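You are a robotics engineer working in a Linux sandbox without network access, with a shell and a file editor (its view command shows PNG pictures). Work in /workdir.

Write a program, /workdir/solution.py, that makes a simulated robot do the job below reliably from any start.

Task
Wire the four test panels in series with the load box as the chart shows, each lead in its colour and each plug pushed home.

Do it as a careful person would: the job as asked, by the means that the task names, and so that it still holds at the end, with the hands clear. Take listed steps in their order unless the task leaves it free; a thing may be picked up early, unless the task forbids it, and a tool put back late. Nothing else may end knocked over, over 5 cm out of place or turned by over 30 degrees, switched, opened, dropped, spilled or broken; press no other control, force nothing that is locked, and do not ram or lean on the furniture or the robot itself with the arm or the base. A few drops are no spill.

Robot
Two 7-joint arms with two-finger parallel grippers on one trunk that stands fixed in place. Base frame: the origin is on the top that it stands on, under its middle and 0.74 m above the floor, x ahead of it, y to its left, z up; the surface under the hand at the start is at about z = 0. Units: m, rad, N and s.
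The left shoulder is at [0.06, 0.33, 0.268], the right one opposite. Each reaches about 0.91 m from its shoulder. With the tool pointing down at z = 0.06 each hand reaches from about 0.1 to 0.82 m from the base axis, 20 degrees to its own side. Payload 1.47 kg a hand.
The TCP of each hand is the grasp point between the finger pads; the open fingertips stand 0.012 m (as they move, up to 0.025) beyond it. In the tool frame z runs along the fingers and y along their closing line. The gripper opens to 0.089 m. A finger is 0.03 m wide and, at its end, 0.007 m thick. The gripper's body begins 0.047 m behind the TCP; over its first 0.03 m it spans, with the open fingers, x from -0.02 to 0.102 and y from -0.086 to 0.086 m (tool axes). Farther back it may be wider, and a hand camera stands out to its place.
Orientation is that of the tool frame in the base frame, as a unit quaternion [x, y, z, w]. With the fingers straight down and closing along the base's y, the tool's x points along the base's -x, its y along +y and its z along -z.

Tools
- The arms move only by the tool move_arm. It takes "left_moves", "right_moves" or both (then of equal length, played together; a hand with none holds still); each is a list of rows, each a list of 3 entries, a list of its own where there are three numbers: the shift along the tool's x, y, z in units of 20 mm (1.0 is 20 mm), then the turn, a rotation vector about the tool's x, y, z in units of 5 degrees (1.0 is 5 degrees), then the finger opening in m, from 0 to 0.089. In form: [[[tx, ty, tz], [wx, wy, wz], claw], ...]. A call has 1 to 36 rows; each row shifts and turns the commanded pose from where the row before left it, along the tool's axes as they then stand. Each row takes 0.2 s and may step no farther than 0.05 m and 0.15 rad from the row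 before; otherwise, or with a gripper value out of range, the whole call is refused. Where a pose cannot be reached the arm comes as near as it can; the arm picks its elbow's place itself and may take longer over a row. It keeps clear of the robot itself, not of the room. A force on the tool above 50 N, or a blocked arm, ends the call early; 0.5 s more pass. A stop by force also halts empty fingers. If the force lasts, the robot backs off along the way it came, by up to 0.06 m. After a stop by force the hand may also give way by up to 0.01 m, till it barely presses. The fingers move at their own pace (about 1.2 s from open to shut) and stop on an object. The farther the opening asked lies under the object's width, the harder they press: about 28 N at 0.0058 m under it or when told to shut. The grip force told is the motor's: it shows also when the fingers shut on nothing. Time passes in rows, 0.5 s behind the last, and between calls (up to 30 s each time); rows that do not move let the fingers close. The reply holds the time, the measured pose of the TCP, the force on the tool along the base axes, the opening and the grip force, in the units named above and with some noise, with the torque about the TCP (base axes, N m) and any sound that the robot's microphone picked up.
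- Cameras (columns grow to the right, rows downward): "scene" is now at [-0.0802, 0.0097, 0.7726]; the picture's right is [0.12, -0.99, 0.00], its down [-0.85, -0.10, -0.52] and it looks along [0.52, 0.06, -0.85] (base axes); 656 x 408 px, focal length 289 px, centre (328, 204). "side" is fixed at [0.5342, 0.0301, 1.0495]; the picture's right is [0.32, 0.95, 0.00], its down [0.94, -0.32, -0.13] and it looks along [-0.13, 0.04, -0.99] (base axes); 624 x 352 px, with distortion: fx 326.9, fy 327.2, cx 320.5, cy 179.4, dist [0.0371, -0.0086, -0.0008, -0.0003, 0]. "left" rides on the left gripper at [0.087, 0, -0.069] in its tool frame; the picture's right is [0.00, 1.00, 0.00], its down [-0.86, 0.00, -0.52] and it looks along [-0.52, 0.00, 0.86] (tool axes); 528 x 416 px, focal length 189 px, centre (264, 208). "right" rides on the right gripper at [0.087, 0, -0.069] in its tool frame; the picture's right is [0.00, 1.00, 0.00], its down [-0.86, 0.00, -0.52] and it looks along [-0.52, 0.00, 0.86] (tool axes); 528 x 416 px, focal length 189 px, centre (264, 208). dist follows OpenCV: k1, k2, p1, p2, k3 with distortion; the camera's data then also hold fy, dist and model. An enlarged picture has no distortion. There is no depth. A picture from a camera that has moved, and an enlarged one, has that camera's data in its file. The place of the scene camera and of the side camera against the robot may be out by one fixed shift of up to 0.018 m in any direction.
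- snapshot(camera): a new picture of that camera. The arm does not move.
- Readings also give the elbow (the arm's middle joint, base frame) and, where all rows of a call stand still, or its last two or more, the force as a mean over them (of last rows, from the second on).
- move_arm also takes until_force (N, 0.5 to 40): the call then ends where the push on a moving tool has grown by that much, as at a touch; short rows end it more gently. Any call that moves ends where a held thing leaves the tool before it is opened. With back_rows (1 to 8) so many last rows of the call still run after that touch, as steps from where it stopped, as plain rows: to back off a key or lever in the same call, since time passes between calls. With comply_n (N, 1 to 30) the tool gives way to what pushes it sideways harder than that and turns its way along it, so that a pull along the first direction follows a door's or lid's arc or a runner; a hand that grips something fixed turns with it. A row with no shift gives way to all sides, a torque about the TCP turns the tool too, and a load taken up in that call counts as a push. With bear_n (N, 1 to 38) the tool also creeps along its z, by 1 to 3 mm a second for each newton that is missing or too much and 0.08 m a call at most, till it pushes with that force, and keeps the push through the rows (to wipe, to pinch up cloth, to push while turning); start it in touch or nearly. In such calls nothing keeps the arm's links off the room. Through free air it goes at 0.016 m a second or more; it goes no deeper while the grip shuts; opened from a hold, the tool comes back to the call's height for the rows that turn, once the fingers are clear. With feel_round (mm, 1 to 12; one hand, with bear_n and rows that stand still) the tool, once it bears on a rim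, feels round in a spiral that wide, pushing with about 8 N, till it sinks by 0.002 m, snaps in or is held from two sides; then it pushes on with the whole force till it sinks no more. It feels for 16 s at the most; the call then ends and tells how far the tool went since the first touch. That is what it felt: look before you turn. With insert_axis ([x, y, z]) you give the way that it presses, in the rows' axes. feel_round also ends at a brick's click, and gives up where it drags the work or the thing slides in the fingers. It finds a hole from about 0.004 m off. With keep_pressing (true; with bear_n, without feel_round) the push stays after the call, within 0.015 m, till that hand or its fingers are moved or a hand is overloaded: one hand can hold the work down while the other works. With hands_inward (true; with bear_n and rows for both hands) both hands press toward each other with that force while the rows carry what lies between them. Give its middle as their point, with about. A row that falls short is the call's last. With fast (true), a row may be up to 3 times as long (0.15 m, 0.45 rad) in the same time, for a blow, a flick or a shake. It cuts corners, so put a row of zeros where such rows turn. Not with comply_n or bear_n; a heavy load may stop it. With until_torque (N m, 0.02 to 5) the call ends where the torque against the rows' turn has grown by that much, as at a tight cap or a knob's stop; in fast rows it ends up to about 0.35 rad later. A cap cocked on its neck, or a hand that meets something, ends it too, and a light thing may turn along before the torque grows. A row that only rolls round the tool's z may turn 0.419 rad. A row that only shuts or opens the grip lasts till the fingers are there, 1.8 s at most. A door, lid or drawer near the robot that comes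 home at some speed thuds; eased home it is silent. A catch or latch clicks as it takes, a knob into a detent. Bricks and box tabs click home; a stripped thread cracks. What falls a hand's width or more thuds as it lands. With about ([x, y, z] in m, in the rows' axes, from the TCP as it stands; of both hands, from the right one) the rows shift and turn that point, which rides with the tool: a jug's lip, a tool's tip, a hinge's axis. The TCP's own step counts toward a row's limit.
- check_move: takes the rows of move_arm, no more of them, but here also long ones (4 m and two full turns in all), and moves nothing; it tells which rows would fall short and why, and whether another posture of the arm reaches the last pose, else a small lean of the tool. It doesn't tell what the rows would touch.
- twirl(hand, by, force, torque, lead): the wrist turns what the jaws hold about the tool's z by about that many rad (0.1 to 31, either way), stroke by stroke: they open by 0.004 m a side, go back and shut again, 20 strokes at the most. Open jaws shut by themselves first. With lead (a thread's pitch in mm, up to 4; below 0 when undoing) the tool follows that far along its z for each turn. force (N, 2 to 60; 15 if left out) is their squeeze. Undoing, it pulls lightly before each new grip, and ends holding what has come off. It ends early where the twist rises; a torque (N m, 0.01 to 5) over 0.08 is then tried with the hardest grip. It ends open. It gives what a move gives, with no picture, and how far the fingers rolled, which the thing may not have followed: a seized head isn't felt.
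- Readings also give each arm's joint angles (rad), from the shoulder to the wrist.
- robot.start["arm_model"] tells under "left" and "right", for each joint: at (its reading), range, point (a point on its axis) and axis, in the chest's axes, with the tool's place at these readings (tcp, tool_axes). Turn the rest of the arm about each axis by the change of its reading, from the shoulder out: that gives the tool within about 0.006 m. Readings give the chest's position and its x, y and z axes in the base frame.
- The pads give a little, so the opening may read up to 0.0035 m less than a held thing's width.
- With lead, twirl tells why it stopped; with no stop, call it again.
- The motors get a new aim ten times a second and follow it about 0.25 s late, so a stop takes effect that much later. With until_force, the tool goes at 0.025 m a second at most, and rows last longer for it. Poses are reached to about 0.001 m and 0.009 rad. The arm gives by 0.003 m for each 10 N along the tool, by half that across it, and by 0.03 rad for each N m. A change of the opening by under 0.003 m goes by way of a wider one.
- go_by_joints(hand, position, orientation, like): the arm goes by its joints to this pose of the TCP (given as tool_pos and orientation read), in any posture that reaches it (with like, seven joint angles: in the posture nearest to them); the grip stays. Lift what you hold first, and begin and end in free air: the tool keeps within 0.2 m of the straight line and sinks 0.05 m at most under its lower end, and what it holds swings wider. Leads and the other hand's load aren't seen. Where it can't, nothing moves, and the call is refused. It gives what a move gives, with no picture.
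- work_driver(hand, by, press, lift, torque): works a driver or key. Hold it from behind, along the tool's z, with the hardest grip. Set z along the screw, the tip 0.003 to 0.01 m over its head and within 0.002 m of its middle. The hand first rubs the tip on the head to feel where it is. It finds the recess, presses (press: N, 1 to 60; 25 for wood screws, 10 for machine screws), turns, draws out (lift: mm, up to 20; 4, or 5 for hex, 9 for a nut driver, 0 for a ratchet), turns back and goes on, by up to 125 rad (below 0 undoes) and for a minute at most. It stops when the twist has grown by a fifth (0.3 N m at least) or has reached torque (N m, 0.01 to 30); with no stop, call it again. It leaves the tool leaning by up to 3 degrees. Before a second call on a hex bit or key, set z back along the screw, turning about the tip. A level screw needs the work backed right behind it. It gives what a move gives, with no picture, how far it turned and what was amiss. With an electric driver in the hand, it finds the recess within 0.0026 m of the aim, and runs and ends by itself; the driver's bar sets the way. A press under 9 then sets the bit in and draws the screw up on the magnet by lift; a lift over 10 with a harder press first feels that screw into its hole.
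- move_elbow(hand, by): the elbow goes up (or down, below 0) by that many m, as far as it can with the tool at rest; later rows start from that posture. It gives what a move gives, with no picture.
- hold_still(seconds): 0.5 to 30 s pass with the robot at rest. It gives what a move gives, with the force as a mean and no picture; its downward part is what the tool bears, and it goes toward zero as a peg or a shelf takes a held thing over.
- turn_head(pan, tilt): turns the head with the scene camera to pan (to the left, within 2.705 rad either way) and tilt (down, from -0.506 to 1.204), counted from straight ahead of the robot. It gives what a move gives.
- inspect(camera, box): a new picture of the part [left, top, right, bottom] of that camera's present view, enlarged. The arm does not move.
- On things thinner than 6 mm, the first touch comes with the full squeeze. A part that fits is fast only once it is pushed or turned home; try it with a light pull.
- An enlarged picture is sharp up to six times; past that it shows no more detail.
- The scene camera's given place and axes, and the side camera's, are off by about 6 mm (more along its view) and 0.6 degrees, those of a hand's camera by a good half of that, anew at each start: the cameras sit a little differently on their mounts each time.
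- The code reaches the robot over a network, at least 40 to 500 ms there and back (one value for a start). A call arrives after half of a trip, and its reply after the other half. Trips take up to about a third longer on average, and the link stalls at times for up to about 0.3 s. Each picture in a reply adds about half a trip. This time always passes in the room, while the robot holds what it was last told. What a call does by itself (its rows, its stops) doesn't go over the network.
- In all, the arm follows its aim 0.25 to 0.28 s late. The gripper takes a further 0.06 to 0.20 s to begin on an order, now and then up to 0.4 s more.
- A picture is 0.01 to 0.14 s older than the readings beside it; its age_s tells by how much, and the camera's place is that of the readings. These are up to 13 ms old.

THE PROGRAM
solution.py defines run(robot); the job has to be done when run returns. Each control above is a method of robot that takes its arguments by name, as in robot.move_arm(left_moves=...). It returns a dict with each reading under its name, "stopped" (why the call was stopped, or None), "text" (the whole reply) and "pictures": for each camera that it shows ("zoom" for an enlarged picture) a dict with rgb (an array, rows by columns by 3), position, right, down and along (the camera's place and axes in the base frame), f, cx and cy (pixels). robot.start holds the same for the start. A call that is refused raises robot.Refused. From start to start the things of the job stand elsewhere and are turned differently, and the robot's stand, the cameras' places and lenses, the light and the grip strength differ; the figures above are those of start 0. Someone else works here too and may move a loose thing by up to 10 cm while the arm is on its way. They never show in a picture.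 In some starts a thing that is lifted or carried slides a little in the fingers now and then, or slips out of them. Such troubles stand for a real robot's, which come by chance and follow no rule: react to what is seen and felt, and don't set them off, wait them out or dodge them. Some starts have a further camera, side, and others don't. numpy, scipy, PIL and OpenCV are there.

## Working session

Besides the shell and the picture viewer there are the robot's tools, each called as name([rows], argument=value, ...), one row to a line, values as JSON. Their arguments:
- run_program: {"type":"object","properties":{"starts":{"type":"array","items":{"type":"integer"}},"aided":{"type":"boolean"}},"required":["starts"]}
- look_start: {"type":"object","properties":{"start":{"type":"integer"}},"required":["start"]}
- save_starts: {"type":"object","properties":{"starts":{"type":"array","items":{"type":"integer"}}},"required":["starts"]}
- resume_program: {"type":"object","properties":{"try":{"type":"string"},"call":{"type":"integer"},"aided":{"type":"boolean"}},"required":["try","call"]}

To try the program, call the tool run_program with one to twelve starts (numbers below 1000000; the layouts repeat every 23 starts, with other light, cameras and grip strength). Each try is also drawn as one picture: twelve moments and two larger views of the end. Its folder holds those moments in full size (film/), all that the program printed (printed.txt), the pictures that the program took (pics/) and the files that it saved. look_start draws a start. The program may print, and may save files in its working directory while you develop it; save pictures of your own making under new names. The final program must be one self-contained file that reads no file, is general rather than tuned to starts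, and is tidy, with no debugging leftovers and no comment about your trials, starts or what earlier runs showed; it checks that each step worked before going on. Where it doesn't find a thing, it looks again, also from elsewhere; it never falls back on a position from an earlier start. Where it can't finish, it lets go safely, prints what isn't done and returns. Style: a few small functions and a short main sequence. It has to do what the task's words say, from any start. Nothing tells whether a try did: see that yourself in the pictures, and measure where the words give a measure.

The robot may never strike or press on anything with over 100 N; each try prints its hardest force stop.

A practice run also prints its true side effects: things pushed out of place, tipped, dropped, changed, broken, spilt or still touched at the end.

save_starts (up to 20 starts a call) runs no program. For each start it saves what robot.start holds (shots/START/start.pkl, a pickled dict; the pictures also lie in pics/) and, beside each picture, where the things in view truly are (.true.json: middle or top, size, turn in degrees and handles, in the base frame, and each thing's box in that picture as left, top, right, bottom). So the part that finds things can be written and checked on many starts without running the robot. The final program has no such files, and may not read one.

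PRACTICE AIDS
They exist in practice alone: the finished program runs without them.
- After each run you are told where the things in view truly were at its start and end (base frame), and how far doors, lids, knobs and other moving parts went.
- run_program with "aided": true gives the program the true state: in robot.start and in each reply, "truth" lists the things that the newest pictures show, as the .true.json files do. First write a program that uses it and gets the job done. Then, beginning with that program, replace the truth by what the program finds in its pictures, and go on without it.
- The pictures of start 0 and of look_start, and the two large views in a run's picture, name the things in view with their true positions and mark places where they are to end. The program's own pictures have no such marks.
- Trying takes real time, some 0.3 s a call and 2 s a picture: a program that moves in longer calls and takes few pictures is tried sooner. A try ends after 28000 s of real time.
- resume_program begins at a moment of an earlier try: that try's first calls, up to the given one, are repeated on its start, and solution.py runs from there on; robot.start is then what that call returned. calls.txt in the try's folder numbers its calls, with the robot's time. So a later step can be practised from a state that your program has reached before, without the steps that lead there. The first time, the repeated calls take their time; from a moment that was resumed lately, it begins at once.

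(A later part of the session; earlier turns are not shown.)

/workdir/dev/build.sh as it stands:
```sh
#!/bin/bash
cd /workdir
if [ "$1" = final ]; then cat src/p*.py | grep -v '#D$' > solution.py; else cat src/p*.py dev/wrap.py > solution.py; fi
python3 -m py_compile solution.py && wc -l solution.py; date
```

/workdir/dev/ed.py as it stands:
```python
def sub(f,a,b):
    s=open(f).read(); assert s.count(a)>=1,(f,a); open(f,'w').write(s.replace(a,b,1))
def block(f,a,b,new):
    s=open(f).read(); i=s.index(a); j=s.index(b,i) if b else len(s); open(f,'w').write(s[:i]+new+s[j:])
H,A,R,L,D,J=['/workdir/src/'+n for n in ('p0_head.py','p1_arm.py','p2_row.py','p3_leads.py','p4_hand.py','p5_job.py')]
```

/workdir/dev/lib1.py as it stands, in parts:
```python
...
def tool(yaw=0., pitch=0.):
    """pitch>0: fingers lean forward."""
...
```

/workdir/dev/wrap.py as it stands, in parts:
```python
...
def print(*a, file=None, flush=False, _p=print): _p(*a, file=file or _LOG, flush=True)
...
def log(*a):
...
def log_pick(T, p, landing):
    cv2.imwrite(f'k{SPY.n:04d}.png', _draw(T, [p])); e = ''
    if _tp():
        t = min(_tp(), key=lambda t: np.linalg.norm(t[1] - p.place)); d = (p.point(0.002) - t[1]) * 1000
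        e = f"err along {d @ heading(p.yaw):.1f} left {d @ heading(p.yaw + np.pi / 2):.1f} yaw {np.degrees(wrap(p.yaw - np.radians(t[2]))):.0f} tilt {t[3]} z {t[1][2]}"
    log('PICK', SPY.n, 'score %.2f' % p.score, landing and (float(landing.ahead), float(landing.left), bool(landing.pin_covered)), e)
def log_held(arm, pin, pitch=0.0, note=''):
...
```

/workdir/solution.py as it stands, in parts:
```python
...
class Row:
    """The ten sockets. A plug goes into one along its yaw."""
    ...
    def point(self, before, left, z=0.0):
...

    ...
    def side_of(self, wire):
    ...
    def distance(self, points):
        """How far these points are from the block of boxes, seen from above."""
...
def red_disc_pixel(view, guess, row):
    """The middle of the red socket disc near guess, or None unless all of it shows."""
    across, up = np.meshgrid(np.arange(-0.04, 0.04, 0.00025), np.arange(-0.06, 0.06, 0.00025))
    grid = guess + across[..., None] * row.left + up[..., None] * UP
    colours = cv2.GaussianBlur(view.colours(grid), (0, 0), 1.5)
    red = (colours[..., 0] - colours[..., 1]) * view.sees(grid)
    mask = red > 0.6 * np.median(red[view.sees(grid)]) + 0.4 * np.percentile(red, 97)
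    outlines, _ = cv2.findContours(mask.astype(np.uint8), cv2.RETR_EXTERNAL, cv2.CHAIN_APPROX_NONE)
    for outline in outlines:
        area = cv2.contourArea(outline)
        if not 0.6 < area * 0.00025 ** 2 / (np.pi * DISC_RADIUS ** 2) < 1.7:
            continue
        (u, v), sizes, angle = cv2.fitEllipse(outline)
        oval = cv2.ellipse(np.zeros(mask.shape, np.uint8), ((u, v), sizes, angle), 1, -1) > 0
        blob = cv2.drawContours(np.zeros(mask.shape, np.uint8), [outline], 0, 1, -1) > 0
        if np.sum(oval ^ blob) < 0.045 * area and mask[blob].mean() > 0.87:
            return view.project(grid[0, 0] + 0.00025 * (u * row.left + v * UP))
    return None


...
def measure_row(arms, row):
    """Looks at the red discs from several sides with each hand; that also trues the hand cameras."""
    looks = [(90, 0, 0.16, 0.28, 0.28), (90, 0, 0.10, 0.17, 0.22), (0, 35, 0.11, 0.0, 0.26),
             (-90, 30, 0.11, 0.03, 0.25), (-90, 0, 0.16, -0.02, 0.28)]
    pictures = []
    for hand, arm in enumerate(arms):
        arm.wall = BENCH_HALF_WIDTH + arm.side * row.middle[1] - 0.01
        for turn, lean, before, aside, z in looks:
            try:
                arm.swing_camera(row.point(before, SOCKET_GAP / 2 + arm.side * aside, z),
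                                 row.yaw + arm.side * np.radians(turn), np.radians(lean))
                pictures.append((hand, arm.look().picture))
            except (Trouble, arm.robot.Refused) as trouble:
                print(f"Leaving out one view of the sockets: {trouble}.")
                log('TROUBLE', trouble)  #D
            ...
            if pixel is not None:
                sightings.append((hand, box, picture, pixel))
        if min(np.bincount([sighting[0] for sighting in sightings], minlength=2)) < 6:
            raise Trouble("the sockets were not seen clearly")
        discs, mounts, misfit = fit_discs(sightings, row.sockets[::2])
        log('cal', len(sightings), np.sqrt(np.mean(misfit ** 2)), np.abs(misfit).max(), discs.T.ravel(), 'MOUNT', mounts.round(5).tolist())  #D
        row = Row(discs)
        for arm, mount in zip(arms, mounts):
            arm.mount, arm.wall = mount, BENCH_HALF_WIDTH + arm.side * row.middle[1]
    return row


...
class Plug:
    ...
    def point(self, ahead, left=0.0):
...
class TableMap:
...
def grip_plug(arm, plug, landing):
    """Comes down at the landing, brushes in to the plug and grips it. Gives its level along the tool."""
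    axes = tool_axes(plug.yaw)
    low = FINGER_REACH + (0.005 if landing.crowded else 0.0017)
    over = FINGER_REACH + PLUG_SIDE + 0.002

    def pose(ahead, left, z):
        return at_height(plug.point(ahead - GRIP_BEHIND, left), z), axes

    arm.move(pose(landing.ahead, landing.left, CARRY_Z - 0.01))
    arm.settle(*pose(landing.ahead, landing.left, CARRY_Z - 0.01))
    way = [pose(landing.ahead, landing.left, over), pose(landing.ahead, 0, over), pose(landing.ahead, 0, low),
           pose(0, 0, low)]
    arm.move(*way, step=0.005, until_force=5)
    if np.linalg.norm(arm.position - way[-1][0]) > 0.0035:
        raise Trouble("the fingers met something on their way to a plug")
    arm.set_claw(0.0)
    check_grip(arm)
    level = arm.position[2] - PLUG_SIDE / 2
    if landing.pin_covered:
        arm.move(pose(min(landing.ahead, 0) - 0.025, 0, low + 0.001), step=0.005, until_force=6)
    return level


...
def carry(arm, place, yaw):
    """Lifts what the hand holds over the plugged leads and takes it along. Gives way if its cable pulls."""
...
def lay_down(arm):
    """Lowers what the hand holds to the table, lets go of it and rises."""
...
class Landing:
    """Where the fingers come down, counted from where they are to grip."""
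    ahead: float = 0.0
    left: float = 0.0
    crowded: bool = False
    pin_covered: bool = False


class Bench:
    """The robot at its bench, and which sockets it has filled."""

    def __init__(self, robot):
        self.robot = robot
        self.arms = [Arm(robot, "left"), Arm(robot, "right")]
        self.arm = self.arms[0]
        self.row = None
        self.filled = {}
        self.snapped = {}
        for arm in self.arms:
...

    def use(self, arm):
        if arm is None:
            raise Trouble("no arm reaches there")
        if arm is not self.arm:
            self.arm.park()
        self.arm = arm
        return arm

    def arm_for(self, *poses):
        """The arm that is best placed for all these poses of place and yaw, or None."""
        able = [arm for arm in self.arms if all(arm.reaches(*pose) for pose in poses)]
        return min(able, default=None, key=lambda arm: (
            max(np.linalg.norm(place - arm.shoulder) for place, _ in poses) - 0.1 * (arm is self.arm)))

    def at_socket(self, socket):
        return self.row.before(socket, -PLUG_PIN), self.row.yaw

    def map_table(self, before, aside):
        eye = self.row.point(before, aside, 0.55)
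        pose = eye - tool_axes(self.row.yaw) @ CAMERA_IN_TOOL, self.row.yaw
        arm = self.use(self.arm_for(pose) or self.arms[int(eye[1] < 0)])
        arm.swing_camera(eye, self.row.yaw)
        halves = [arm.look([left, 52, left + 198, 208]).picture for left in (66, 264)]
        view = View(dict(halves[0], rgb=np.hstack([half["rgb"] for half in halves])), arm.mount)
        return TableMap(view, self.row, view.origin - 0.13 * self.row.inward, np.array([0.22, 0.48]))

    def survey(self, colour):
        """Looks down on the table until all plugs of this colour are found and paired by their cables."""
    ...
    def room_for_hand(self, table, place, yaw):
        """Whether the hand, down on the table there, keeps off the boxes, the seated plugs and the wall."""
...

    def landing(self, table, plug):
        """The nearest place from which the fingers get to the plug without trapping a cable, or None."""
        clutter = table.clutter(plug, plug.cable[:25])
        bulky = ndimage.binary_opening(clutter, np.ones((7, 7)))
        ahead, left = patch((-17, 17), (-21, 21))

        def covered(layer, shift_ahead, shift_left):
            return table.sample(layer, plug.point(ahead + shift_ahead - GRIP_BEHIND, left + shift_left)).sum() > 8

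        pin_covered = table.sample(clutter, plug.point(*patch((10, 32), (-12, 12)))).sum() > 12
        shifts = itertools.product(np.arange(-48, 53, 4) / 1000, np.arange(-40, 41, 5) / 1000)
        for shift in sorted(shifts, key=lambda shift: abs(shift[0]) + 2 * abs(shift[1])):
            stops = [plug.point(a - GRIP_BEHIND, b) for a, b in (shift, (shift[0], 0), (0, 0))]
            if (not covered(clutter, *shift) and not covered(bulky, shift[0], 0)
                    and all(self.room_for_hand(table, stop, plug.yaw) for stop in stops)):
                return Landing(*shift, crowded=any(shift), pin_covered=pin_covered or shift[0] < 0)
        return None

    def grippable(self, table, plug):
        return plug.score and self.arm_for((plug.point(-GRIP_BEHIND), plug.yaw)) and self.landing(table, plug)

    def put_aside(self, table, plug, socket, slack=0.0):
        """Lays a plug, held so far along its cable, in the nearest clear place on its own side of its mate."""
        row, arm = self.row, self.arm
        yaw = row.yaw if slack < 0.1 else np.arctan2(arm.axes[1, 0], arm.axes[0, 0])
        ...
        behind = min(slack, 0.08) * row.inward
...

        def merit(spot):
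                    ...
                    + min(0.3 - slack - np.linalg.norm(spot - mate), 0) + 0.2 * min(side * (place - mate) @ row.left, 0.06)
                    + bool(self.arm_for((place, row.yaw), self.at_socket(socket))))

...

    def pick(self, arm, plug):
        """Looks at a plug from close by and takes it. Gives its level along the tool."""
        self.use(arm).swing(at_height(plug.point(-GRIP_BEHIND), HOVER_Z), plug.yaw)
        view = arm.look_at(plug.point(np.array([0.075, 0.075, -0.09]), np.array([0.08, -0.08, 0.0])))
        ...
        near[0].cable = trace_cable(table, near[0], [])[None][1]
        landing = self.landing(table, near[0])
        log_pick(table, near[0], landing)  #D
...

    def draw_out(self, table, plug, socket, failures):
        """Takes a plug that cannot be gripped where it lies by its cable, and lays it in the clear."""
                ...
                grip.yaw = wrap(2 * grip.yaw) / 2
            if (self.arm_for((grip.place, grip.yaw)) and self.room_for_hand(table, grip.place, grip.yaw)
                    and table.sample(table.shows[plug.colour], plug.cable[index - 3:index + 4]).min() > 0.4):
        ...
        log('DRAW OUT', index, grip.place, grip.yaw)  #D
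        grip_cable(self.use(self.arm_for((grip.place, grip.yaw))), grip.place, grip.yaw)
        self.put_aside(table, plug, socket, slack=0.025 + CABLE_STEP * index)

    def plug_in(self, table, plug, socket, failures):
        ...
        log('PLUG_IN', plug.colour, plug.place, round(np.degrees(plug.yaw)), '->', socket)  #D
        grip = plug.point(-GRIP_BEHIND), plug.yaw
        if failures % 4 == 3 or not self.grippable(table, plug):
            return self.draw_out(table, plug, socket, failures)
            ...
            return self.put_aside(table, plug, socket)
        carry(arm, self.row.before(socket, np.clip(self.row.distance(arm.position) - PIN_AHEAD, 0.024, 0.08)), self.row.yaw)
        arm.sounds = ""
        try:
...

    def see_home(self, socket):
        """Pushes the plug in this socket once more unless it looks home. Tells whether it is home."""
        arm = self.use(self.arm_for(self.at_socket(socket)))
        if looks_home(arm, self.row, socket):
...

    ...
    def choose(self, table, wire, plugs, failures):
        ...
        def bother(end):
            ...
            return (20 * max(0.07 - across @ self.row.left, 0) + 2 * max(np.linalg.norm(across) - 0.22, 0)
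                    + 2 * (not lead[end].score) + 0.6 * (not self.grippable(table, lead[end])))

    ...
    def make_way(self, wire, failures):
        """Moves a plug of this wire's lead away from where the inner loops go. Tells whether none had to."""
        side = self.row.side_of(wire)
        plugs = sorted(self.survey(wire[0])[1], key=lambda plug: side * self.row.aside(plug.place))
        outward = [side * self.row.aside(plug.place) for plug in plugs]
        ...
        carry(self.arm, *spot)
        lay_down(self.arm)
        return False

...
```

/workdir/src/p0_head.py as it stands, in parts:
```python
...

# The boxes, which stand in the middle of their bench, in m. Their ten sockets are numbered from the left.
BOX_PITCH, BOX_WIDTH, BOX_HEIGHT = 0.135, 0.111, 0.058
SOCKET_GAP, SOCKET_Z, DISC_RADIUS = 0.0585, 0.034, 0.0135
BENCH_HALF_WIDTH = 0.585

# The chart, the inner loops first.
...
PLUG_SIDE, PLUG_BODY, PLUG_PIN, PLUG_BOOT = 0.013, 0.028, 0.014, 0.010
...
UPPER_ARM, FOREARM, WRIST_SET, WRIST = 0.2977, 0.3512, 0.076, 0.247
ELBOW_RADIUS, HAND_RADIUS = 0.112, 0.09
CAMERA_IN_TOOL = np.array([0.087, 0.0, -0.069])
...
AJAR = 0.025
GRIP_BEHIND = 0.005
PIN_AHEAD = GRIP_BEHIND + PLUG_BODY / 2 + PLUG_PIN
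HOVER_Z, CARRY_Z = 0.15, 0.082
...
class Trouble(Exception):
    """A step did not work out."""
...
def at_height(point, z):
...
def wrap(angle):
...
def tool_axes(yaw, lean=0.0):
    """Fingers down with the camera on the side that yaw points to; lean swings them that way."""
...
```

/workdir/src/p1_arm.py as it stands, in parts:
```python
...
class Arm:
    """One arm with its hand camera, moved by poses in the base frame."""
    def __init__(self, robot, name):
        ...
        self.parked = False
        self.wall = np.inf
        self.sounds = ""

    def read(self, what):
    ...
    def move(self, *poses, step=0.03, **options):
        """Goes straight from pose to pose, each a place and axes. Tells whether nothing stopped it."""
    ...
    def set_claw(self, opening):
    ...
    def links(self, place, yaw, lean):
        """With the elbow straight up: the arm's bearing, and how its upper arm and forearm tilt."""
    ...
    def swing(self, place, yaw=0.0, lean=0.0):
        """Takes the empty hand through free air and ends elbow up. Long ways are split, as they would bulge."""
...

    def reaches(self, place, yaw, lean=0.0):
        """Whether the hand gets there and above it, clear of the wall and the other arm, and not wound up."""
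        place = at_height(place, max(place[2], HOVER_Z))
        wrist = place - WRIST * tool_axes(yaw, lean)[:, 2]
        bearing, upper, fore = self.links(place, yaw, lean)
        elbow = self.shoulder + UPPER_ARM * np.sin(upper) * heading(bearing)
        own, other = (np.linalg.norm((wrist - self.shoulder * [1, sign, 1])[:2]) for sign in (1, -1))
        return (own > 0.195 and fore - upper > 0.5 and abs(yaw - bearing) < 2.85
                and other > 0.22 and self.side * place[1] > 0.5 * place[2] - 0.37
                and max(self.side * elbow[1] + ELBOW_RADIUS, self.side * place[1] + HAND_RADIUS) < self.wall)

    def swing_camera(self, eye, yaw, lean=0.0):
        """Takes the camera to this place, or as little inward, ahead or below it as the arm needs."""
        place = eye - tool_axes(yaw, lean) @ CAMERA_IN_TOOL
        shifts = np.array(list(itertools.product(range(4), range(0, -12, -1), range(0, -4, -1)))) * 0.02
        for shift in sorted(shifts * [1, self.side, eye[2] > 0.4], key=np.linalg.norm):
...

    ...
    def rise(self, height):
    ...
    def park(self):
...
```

```bash
cd /workdir && python3 - <<'E'
exec(open('/workdir/dev/ed.py').read())
sub(H,"BENCH_HALF_WIDTH = 0.585\n","WALL_FROM_MIDDLE = 0.585\n")
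sub(H,"# The boxes, which stand in the middle of their bench, in m. Their ten sockets are numbered from the left.","# The row of boxes and the wall to its left, in m. The ten sockets are numbered from the left.")
sub(H,"ELBOW_RADIUS, HAND_RADIUS = 0.112, 0.09","ELBOW_ROOM, HAND_ROOM = 0.14, 0.095")
block(A,"    def reaches(","    def swing_camera(",'''    def reaches(self, place, yaw, lean=0.0):
        """Whether the hand gets there and above it without winding up, clear of the other arm and the wall."""
        place = at_height(place, max(place[2], HOVER_Z))
        wrist = place - WRIST * tool_axes(yaw, lean)[:, 2]
        own, other = (np.linalg.norm((wrist - self.shoulder * [1, sign, 1])[:2]) for sign in (1, -1))
        bearing, upper, fore = self.links(place, yaw, lean)
        # Close to its shoulder the arm cannot fold any further and throws its elbow outward.
        elbow_y = self.shoulder[1] + UPPER_ARM * (np.sin(upper) * np.sin(bearing) if own > 0.225 else self.side)
        return (min(own, other) > 0.19 and fore - upper > 0.5 and abs(yaw - bearing) < 2.85
                and self.side * place[1] > 0.5 * place[2] - 0.37
                and max(elbow_y + ELBOW_ROOM, place[1] + HAND_ROOM) < self.wall_y)

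''')
sub(A,"self.wall = np.inf","self.wall_y = np.inf")
sub(A,"range(4), range(0, -12, -1)","range(5), range(0, -12, -1)")
sub(R,"arm.wall = BENCH_HALF_WIDTH + arm.side * row.middle[1] - 0.01","arm.wall_y = row.middle[1] + WALL_FROM_MIDDLE")
sub(R,"arm.mount, arm.wall = mount, BENCH_HALF_WIDTH + arm.side * row.middle[1]","arm.mount, arm.wall_y = mount, row.middle[1] + WALL_FROM_MIDDLE")
block(J,"    def arm_for(","    def at_socket(",'''    def arms_for(self, *poses):
        """The arms that reach all these poses of place and yaw, the best placed first."""
        able = [arm for arm in self.arms if all(arm.reaches(*pose) for pose in poses)]
        return sorted(able, key=lambda arm: (
            max(np.linalg.norm(place - arm.shoulder) for place, _ in poses) - 0.1 * (arm is self.arm)))

    def arms_to_take(self, table, plug, *poses):
        """The arms that can grip this plug where it lies and bring it to these poses."""
        return [arm for arm in self.arms_for((plug.point(-GRIP_BEHIND), plug.yaw), *poses)
                if plug.score and self.landing(table, plug, arm)]

''')
block(J,"    def use(","    def arms_for(",'''    def use(self, arms):
        """Works with the first of these arms from now on, and parks the other."""
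        if not arms:
            raise Trouble("no arm gets there")
        if arms[0] is not self.arm:
            self.arm.park()
        self.arm = arms[0]
        return self.arm

''')
sub(J,"self.use(self.arm_for(pose) or self.arms[int(eye[1] < 0)])","self.use(self.arms_for(pose) or [self.arms[int(eye[1] < 0)]])")
sub(J,"def landing(self, table, plug):","def landing(self, table, plug, arm):")
block(J,"            stops = [plug.point(a - GRIP_BEHIND, b)","        return None\n",'''            landing = Landing(*shift, draw_back=(0.025 - min(shift[0], 0)) * (pin_covered or shift[0] < 0))
            stops = [plug.point(a - GRIP_BEHIND, b) for a, b in (shift, (shift[0], 0), (0, 0), (-landing.draw_back, 0))]
            if (not covered(clutter, *shift) and not covered(bulky, shift[0], 0)
                    and all(self.room_for_hand(table, stop, plug.yaw) and arm.reaches(stop, plug.yaw) for stop in stops)):
                return landing
''')
block(J,"    \"\"\"Where the fingers come down, counted","\n\nclass Bench",'''    """Where the fingers come down, counted from their grip, and how far they draw a covered pin back."""
    ahead: float
    left: float
    draw_back: float
''')
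sub(D,"0.005 if landing.crowded else","0.005 if landing.ahead or landing.left else")
sub(D,"    if landing.pin_covered:\n        arm.move(pose(min(landing.ahead, 0) - 0.025, 0,","    if landing.draw_back:\n        arm.move(pose(-landing.draw_back, 0,")
block(J,"    def grippable(","    def put_aside(","")
sub(J,"bool(self.arm_for((place, row.yaw)","bool(self.arms_for((place, row.yaw)")
sub(J,'''    def pick(self, arm, plug):
        """Looks at a plug from close by and takes it. Gives its level along the tool."""
        self.use(arm).swing(''','''    def pick(self, arms, plug):
        """Looks at a plug from close by and takes it. Gives its level along the tool."""
        arm = self.use(arms)
        arm.swing(''')
sub(J,"self.landing(table, near[0])","self.landing(table, near[0], arm)")
sub(J,"if (self.arm_for((grip.place, grip.yaw)) and","if (self.arms_for((grip.place, grip.yaw)) and")
sub(J,"self.use(self.arm_for((grip.place, grip.yaw)))","self.use(self.arms_for((grip.place, grip.yaw)))")
block(J,"        grip = plug.point(-GRIP_BEHIND), plug.yaw\n","        carry(arm, self.row.before(socket, np.clip",'''        direct = self.arms_to_take(table, plug, *self.at_socket(socket))
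        arms = direct or self.arms_to_take(table, plug)
        if failures % 4 == 3 or not arms:
            return self.draw_out(table, plug, socket, failures)
        arm, level = arms[0], self.pick(arms, plug)
        if not direct:
            return self.put_aside(table, plug, socket)
''')
sub(J,"        return self.row.before(socket, -PLUG_PIN), self.row.yaw\n","        return [(self.row.before(socket, gap), self.row.yaw) for gap in (-PLUG_PIN, 0.024)]\n")
s=open(J).read()
s=s.replace("self.arm_for(self.at_socket(","self.arms_for(*self.at_socket(").replace("(place, row.yaw), self.at_socket(socket)","(place, row.yaw), *self.at_socket(socket)")
s=s.replace("self.grippable(table, lead[end])","self.arms_to_take(table, lead[end])")
open(J,'w').write(s)
sub(J,"        carry(arm, self.row.before(socket, np.clip(self.row.distance(arm.position) - PIN_AHEAD, 0.024, 0.08)), self.row.yaw)\n",
'''        lane = self.row.before(socket, np.clip(self.row.distance(arm.position) - PIN_AHEAD, 0.024, 0.08))
        if arm.reaches(lane, self.row.yaw):
            carry(arm, lane, self.row.yaw)
''')
block(J,"        side = self.row.side_of(wire)\n","        lay_down(self.arm)\n        return False",'''        row, side = self.row, self.row.side_of(wire)
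        table, plugs = self.survey(wire[0])
        plugs.sort(key=lambda plug: side * row.aside(plug.place))
        outward = [side * row.aside(plug.place) for plug in plugs]
        if failures > 1 or not plugs or outward[0] > 0.27 or row.distance(plugs[0].place) > 0.25:
            return True
        plug, aside = (plugs[-1], 0.40) if outward[-1] < 0.36 else (plugs[0], 0.31)
        log('MAKE WAY', plug.colour, np.round(outward, 3), aside)  #D
        spots = [(row.point(before, side * (aside - less)), row.yaw)
                 for less in (0, 0.025) for before in (np.clip(row.distance(plug.place), 0.1, 0.13), 0.075)]
        spot = max(spots, key=lambda spot: bool(self.arms_to_take(table, plug, spot)))
        self.pick(self.arms_to_take(table, plug, spot), plug)
        carry(self.arm, *spot)
''')
sub('/workdir/dev/wrap.py',"bool(landing.pin_covered)","round(float(landing.draw_back), 3)")
E
grep -n 'arm_for\b' src/*.py; cat > tmp/t4.py <<'E'
exec(open('/workdir/dev/off.py').read())
class F: pass
r=F(); r.start={}
for fx,my in [(.368,0),(.418,-.102),(.418,0),(.418,.098),(.468,-.102),(.468,-.052),(.468,0)]:
    row=Row(np.array([[fx,my+SOCKET_GAP/2+.135*(2-k),.034] for k in range(5)])); o=''
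    for h in ('left','right'):
        a=Arm(r,h); a.wall_y=WALL_FROM_MIDDLE+my
        def t(eye,yaw,lean=0):
            g=[]; a.swing=lambda p,y,l: g.append(p+tool_axes(y,l)@CAMERA_IN_TOOL-eye)
            try: a.swing_camera(eye,yaw,lean); return '.' if np.abs(g[0]).max()<1e-6 else '(%d,%d,%d)'%tuple((g[0]*100).round())
            except Trouble: return 'X'
        for turn, lean, before, aside, z in [(90, 0, 0.16, 0.28, 0.28), (90, 0, 0.10, 0.17, 0.22), (0, 35, 0.11, 0.0, 0.26),(-90, 30, 0.11, 0.03, 0.25), (-90, 0, 0.16, -0.02, 0.28)]:
            o+=t(row.point(before, SOCKET_GAP / 2 + a.side * aside, z),a.side*np.radians(turn),np.radians(lean))
        o+='|'
        for b,s in ((.06,0),(.06,.246),(-.05,.386),(.1,.106)): o+=t(row.point(b,a.side*s,.55),0)
        o+='|'+''.join(str(k) for k in range(10) if a.reaches(row.before(k,-PLUG_PIN),0) and a.reaches(row.before(k,.024),0))+'|%d%d%d'%tuple(a.reaches(row.point(.1,a.side*s),0) for s in(.4,.375,.31))+'   '
    print(fx,my,o)
E
python3 tmp/t4.py; cat src/p0_head.py src/p1_arm.py > solution.py && cat >> solution.py <<'E'
def run(robot):
    L,R=Arm(robot,'left'),Arm(robot,'right'); out=open('probe.txt','w')
    for a in (L,R): a.set_claw(AJAR); a.park()
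    def t(a,p,yaw):
        try:
            a.swing(at_height(p,HOVER_Z),np.radians(yaw))
            r=robot.check_move(**{a.name+'_moves':[[[0,0,6.2],[0,0,0],AJAR]]})['text']
            a.move((at_height(p,0.05),a.axes)); x=[l[:90] for l in a.reply['text'].split('\n') if 'leant' in l or 'stopped' in l or 'reach' in l]; e=a.position-at_height(p,0.05)
            a.rise(HOVER_Z)
            return 'ok'+(str(x) if x else '')+':'+r[-110:].replace('\n','|')+str(e.round(3))+str(a.read('elbow'))
        except Exception as e: return 'NO '+str(e)[:90]
    for p in [(0.241,0.248),(0.215,0.245),(0.25,0.29),(0.2,0.2),(0.15,0.16),(0.18,0.2),(0.34,0.29)]:
        for yaw in (0,80,-50):
            print('cross',p,yaw,t(R,np.array([*p,0]),yaw),file=out,flush=True)
E
```

```text
0.368 0 (4,-2,0)..(0,-2,0)(0,-2,0)|.(4,-2,0)..|012345678|000   .....|.(0,2,0)..|123456789|111   
0.418 -0.102 (8,-8,0)..(2,-2,0)(0,-2,0)|.(8,-4,0).(0,-2,0)|234567|000   .....|....|0123456789|111   
0.418 0 .....|....|012345678|111   .....|....|123456789|111   
0.418 0.098 (4,0,0).(0,-2,0)..|.(2,0,0).(2,0,0)|0123456789|111   .....|....|23456789|111   
0.468 -0.102 (4,-6,0)....|.(4,-2,0)..|0123456|100   .....|....|0123456789|111   
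0.468 -0.052 (2,0,0)....|....|01234567|111   .....|....|123456789|111   
0.468 0 .....|....|012345678|111   .....|....|123456789|111   
```

run_program(starts=[3], aided=true)

```text
start 3: the program ran to its end; ended at 135 s after 89 calls; force stops 0; side effects: none; picture: runs/015_start3/film.png
truly, at the start (base frame, m): red lead middle [0.221, 0.354, 0.003]; red plug middle [0.334, 0.419, 0.007], turned -87.0 degrees; red plug middle [0.34, 0.299, 0.007], turned -87.0 degrees; blue lead middle [0.185, 0.085, 0.004]; blue plug middle [0.302, 0.152, 0.007], turned -90.0 degrees; blue plug middle [0.297, -0.003, 0.007], turned -102.0 degrees; blue lead middle [0.257, -0.018, 0.003]; blue plug middle [0.348, 0.073, 0.007], turned -74.0 degrees; blue plug middle [0.387, -0.042, 0.007], turned -74.0 degrees; blue lead middle [0.223, -0.12, 0.004]; blue plug middle [0.307, -0.019, 0.007], turned -67.0 degrees; blue plug middle [0.353, -0.13, 0.007], turned -67.0 degrees; black lead middle [0.273, -0.279, 0.003]; black plug middle [0.403, -0.291, 0.007], turned -123.0 degrees; black plug middle [0.338, -0.392, 0.007], turned -123.0 degrees
truly, at the end (base frame, m): red lead middle [0.221, 0.354, 0.003]; red plug middle [0.334, 0.419, 0.007], turned -87.0 degrees; red plug middle [0.34, 0.299, 0.007], turned -87.0 degrees; blue lead middle [0.185, 0.085, 0.004]; blue plug middle [0.302, 0.152, 0.007], turned -90.0 degrees; blue plug middle [0.297, -0.003, 0.007], turned -102.0 degrees; blue lead middle [0.257, -0.018, 0.003]; blue plug middle [0.348, 0.073, 0.007], turned -74.0 degrees; blue plug middle [0.387, -0.042, 0.007], turned -74.0 degrees; blue lead middle [0.223, -0.12, 0.004]; blue plug middle [0.307, -0.019, 0.007], turned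 -67.0 degrees; blue plug middle [0.353, -0.13, 0.007], turned -67.0 degrees; black lead middle [0.273, -0.279, 0.003]; black plug middle [0.403, -0.291, 0.007], turned -123.0 degrees; black plug middle [0.338, -0.392, 0.007], turned -123.0 degrees
```

```bash
cd /workdir && dev/build.sh && cut -c1-200 $(ls -d runs/*_start3 | tail -1)/probe.txt
```

```text
1119 solution.py
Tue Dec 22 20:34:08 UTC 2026
cross (0.241, 0.248) 0 ok:every row is in reach[0.002 0.    0.002][ 0.121  -0.1496  0.492 ]
cross (0.241, 0.248) 80 ok:every row is in reach[0.001 0.    0.002][ 0.1195 -0.1444  0.4958]
cross (0.241, 0.248) -50 ok:every row is in reach[0.001 0.001 0.001][ 0.117  -0.1451  0.496 ]
cross (0.215, 0.245) 0 ok:every row is in reach[ 0.     0.001 -0.001][ 0.1099 -0.1527  0.5041]
cross (0.215, 0.245) 80 ok:every row is in reach[0.001 0.002 0.003][ 0.1092 -0.152   0.5021]
cross (0.215, 0.245) -50 ok:every row is in reach[ 0.    -0.001 -0.001][ 0.1105 -0.1549  0.5045]
cross (0.25, 0.29) 0 ok:every row is in reach[-0.001  0.     0.001][ 0.1308 -0.1146  0.4611]
cross (0.25, 0.29) 80 ok:every row is in reach[-0.001  0.001 -0.   ][ 0.126  -0.1134  0.4588]
cross (0.25, 0.29) -50 ok:every row is in reach[-0.001  0.     0.001][ 0.1219 -0.1108  0.4587]
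cross (0.2, 0.2) 0 ok:every row is in reach[-0.001  0.001 -0.001][ 0.1004 -0.1908  0.5307]
cross (0.2, 0.2) 80 ok:every row is in reach[-0.001 -0.     0.   ][ 0.0986 -0.1912  0.5305]
cross (0.2, 0.2) -50 ok:every row is in reach[ 0.001 -0.001 -0.001][ 0.0994 -0.1906  0.5292]
cross (0.15, 0.16) 0 ok:every row is in reach[-0.001  0.     0.   ][ 0.0815 -0.2284  0.5475]
cross (0.15, 0.16) 80 ok:every row is in reach[-0.     0.001 -0.001][ 0.0768 -0.226   0.5481]
cross (0.15, 0.16) -50 ok:every row is in reach[ 0.001 -0.     0.002][ 0.0806 -0.2266  0.5464]
cross (0.18, 0.2) 0 ok:every row is in reach[ 0.001 -0.001  0.001][ 0.0933 -0.1914  0.5294]
cross (0.18, 0.2) 80 ok:every row is in reach[ 0.    -0.     0.001][ 0.0972 -0.1933  0.5301]
cross (0.18, 0.2) -50 ok:every row is in reach[-0.001  0.001 -0.001][ 0.092  -0.1909  0.533 ]
cross (0.34, 0.29) 0 ok:every row is in reach[ 0.001  0.    -0.001][ 0.1668 -0.0992  0.4231]
cross (0.34, 0.29) 80 ok:every row is in reach[ 0.001  0.002 -0.   ][ 0.1687 -0.0999  0.4234]
cross (0.34, 0.29) -50 ok:every row is in reach[ 0.001 -0.002 -0.001][ 0.1627 -0.0994  0.4241]
```

```bash
cd /workdir && ls && wc -l src/* && cat src/p0_head.py src/p1*.py
```

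```text
__pycache__
dev
pics
runs
shots
solution.py
src
start0
tmp
   57 src/p0_head.py
  173 src/p1_arm.py
  125 src/p2_row.py
  187 src/p3_leads.py
  168 src/p4_hand.py
  325 src/p5_job.py
 1035 total
"""Wires four test panels in series with the load box, as the chart shows."""
import itertools
from dataclasses import dataclass

import cv2
import numpy as np
from scipy import ndimage
from scipy.optimize import least_squares
from scipy.spatial import cKDTree
from scipy.spatial.transform import Rotation

# The row of boxes and the wall to its left, in m. The ten sockets are numbered from the left.
BOX_PITCH, BOX_WIDTH, BOX_HEIGHT = 0.135, 0.111, 0.058
SOCKET_GAP, SOCKET_Z, DISC_RADIUS = 0.0585, 0.034, 0.0135
WALL_FROM_MIDDLE = 0.585

# The chart, the inner loops first.
WIRES = [("blue", 1, 2), ("blue", 7, 8), ("blue", 3, 6), ("red", 0, 4), ("black", 5, 9)]

# A plug, in m. Its place is the middle of its square body.
PLUG_SIDE, PLUG_BODY, PLUG_PIN, PLUG_BOOT = 0.013, 0.028, 0.014, 0.010
CABLE_LENGTH, CABLE_STEP = 0.385, 0.004

# The robot, in m.
SHOULDER = np.array([0.06, 0.33, 0.268])
UPPER_ARM, FOREARM, WRIST_SET, WRIST = 0.2977, 0.3512, 0.076, 0.247
ELBOW_ROOM, HAND_ROOM = 0.14, 0.095
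CAMERA_IN_TOOL = np.array([0.087, 0.0, -0.069])
FINGER_REACH, FINGER_HALF_WIDTH, FINGER_THICKNESS = 0.0253, 0.015, 0.007
AJAR = 0.025
GRIP_BEHIND = 0.005
PIN_AHEAD = GRIP_BEHIND + PLUG_BODY / 2 + PLUG_PIN
HOVER_Z, CARRY_Z = 0.15, 0.082
UP = np.array([0.0, 0.0, 1.0])


class Trouble(Exception):
    """A step did not work out."""


def heading(yaw):
    return np.array([np.cos(yaw), np.sin(yaw), 0.0])


def at_height(point, z):
    return np.array([point[0], point[1], z])


def wrap(angle):
    return (angle + np.pi) % (2 * np.pi) - np.pi


def tool_axes(yaw, lean=0.0):
    """Fingers down with the camera on the side that yaw points to; lean swings them that way."""
    return Rotation.from_euler("ZY", [yaw, -lean]).as_matrix() @ np.diag([1.0, -1.0, -1.0])


# ---------------------------------------------------------------- arms and cameras

class View:
    """A picture with its camera's place. mount corrects that: a shift and a turn in camera axes."""

    def __init__(self, picture, mount=np.zeros(6)):
        axes = np.column_stack([picture[key] for key in ("right", "down", "along")])
        self.picture = picture
        self.rgb = picture["rgb"]
        self.origin = picture["position"] + axes @ mount[:3]
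        self.axes = axes @ Rotation.from_rotvec(mount[3:]).as_matrix()
        self.focal = picture["f"]
        self.centre = np.array([picture["cx"], picture["cy"]]) - 0.5

    def project(self, points):
        local = (points - self.origin) @ self.axes
        return self.centre + self.focal * local[..., :2] / np.maximum(local[..., 2:], 1e-3)

    def sees(self, points):
        pixels = self.project(points)
        return np.all((pixels >= 0) & (pixels <= np.array(self.rgb.shape[1::-1]) - 1), axis=-1)

    def colours(self, grid):
        """The colours at a two-dimensional array of points."""
        pixels = self.project(grid).astype(np.float32)
        return cv2.remap(self.rgb.astype(np.float32), pixels, None, cv2.INTER_LINEAR,
                         borderMode=cv2.BORDER_REPLICATE)

    def at_level(self, points, z):
        """Where the sight lines through these points pass the height z."""
        rays = points - self.origin
        return self.origin + rays * (z - self.origin[2]) / rays[..., 2:]


def take_picture(robot, camera, box=None):
    if box is None:
        return robot.snapshot(camera=camera)["pictures"][camera]
    return robot.inspect(camera=camera, box=[int(round(edge)) for edge in box])["pictures"]["zoom"]


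def box_around(view, points, most=6.0):
    """The smallest part of a full view, in its proportions, that holds these points."""
    size = np.array(view.rgb.shape[1::-1])
    pixels = np.clip(view.project(np.atleast_2d(points)), 0, size)
    half = size * np.clip(np.max(np.ptp(pixels, axis=0) / size), 1 / most, 1) / 2
    middle = np.clip((pixels.min(axis=0) + pixels.max(axis=0)) / 2, half, size - half)
    return np.r_[middle - half, middle + half]


class Arm:
    """One arm with its hand camera, moved by poses in the base frame."""

    def __init__(self, robot, name):
        self.robot, self.name = robot, name
        self.side = 1 if name == "left" else -1
        self.shoulder = SHOULDER * [1, self.side, 1]
        self.reply = robot.start
        self.claw = AJAR
        self.mount = np.zeros(6)
        self.parked = False
        self.wall_y = np.inf
        self.sounds = ""

    def read(self, what):
        return np.array(self.reply[f"{self.name}_{what}"])

    @property
    def position(self):
        return self.read("tool_pos")

    @property
    def axes(self):
        return Rotation.from_quat(self.read("orientation")).as_matrix()

    def send(self, rows, **options):
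        self.parked = False
        for first in range(0, len(rows), 36):
            self.reply = self.robot.move_arm(**{f"{self.name}_moves": rows[first:first + 36]}, **options)
            self.sounds += "".join(line for line in self.reply["text"].splitlines() if line.startswith("heard"))
            if self.reply["stopped"]:
                return False
        return True

    def move(self, *poses, step=0.03, **options):
        """Goes straight from pose to pose, each a place and axes. Tells whether nothing stopped it."""
        place, axes, rows = self.position, self.axes, []
        for goal, goal_axes in poses:
            turn = Rotation.from_matrix(axes.T @ goal_axes).as_rotvec()
            count = int(max(np.linalg.norm(goal - place) / step, np.linalg.norm(turn) / 0.12)) + 1
            for _ in range(count):
                shift = axes.T @ (goal - place) / count
                rows.append([(shift / 0.02).tolist(), (np.degrees(turn) / count / 5).tolist(), self.claw])
                axes = axes @ Rotation.from_rotvec(turn / count).as_matrix()
            place = goal
        return self.send(rows, **options)

    def rest(self, rows=1, **options):
        return self.send([[[0, 0, 0], [0, 0, 0], self.claw]] * rows, **options)

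    def set_claw(self, opening):
        self.claw = opening
        self.rest()

    def links(self, place, yaw, lean):
        """With the elbow straight up: the arm's bearing, and how its upper arm and forearm tilt."""
        x, y, high = place - WRIST * tool_axes(yaw, lean)[:, 2] - self.shoulder
        out = np.hypot(x, y) - WRIST_SET
        span = np.hypot(out, high)
        bend = np.arccos(np.clip((UPPER_ARM ** 2 + span ** 2 - FOREARM ** 2) / (2 * UPPER_ARM * span), -1, 1))
        upper = np.arctan2(out, high) - bend
        return np.arctan2(y, x), upper, np.arctan2(out - UPPER_ARM * np.sin(upper), high - UPPER_ARM * np.cos(upper))

    def swing(self, place, yaw=0.0, lean=0.0):
        """Takes the empty hand through free air and ends elbow up. Long ways are split, as they would bulge."""
        if np.linalg.norm((place - self.position)[:2]) > 0.45:
            self.swing((place + self.position) / 2)
        bearing, upper, fore = self.links(place, yaw, lean)
        second, fourth = upper - 0.1773, fore + 0.2225
        posture = [-self.side * bearing, second, 0, fourth - second, 0, np.pi - fourth, self.side * (yaw - bearing)]
        self.parked = False
        self.reply = self.robot.go_by_joints(
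            hand=self.name, position=place.tolist(), like=[float(angle) for angle in posture],
            orientation=Rotation.from_matrix(tool_axes(yaw, lean)).as_quat().tolist())
        if self.reply["stopped"]:
            raise Trouble(f"the {self.name} arm was stopped on its way")

    def reaches(self, place, yaw, lean=0.0):
        """Whether the hand gets there and above it without winding up, clear of the other arm and the wall."""
        place = at_height(place, max(place[2], HOVER_Z))
        wrist = place - WRIST * tool_axes(yaw, lean)[:, 2]
        own, other = (np.linalg.norm((wrist - self.shoulder * [1, sign, 1])[:2]) for sign in (1, -1))
        bearing, upper, fore = self.links(place, yaw, lean)
        # Close to its shoulder the arm cannot fold any further and throws its elbow outward.
        elbow_y = self.shoulder[1] + UPPER_ARM * (np.sin(upper) * np.sin(bearing) if own > 0.225 else self.side)
        return (min(own, other) > 0.19 and fore - upper > 0.5 and abs(yaw - bearing) < 2.85
                and self.side * place[1] > 0.5 * place[2] - 0.37
                and max(elbow_y + ELBOW_ROOM, place[1] + HAND_ROOM) < self.wall_y)

    def swing_camera(self, eye, yaw, lean=0.0):
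        """Takes the camera to this place, or as little inward, ahead or below it as the arm needs."""
        place = eye - tool_axes(yaw, lean) @ CAMERA_IN_TOOL
        shifts = np.array(list(itertools.product(range(5), range(0, -12, -1), range(0, -4, -1)))) * 0.02
        for shift in sorted(shifts * [1, self.side, eye[2] > 0.4], key=np.linalg.norm):
            if self.reaches(place + shift, yaw, lean):
                return self.swing(place + shift, yaw, lean)
        raise Trouble(f"the {self.name} camera does not get to its view")

    def settle(self, place, axes):
        for _ in range(3):
            if np.linalg.norm(place - self.position) > 0.0009:
                self.move((self.position + 0.8 * (place - self.position), axes))

    def rise(self, height):
        if self.position[2] < height - 0.005:
            self.move((at_height(self.position, height), self.axes))

    def park(self):
        if not self.parked:
            self.rise(0.16)
            self.swing(at_height(self.shoulder + [0.28, 0, 0], 0.5))
            self.parked = True

    def look(self, box=None):
        return View(take_picture(self.robot, self.name, box), self.mount)

    def look_at(self, points):
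        """An enlarged view that holds these points."""
        start, axes = self.robot.start["pictures"][self.name], self.axes
        full = dict(start, position=self.position + axes @ CAMERA_IN_TOOL, right=axes[:, 1],
                    down=axes @ [-0.856, 0, -0.517], along=axes @ [-0.517, 0, 0.856])
        return self.look(box_around(View(full, self.mount), points))
```

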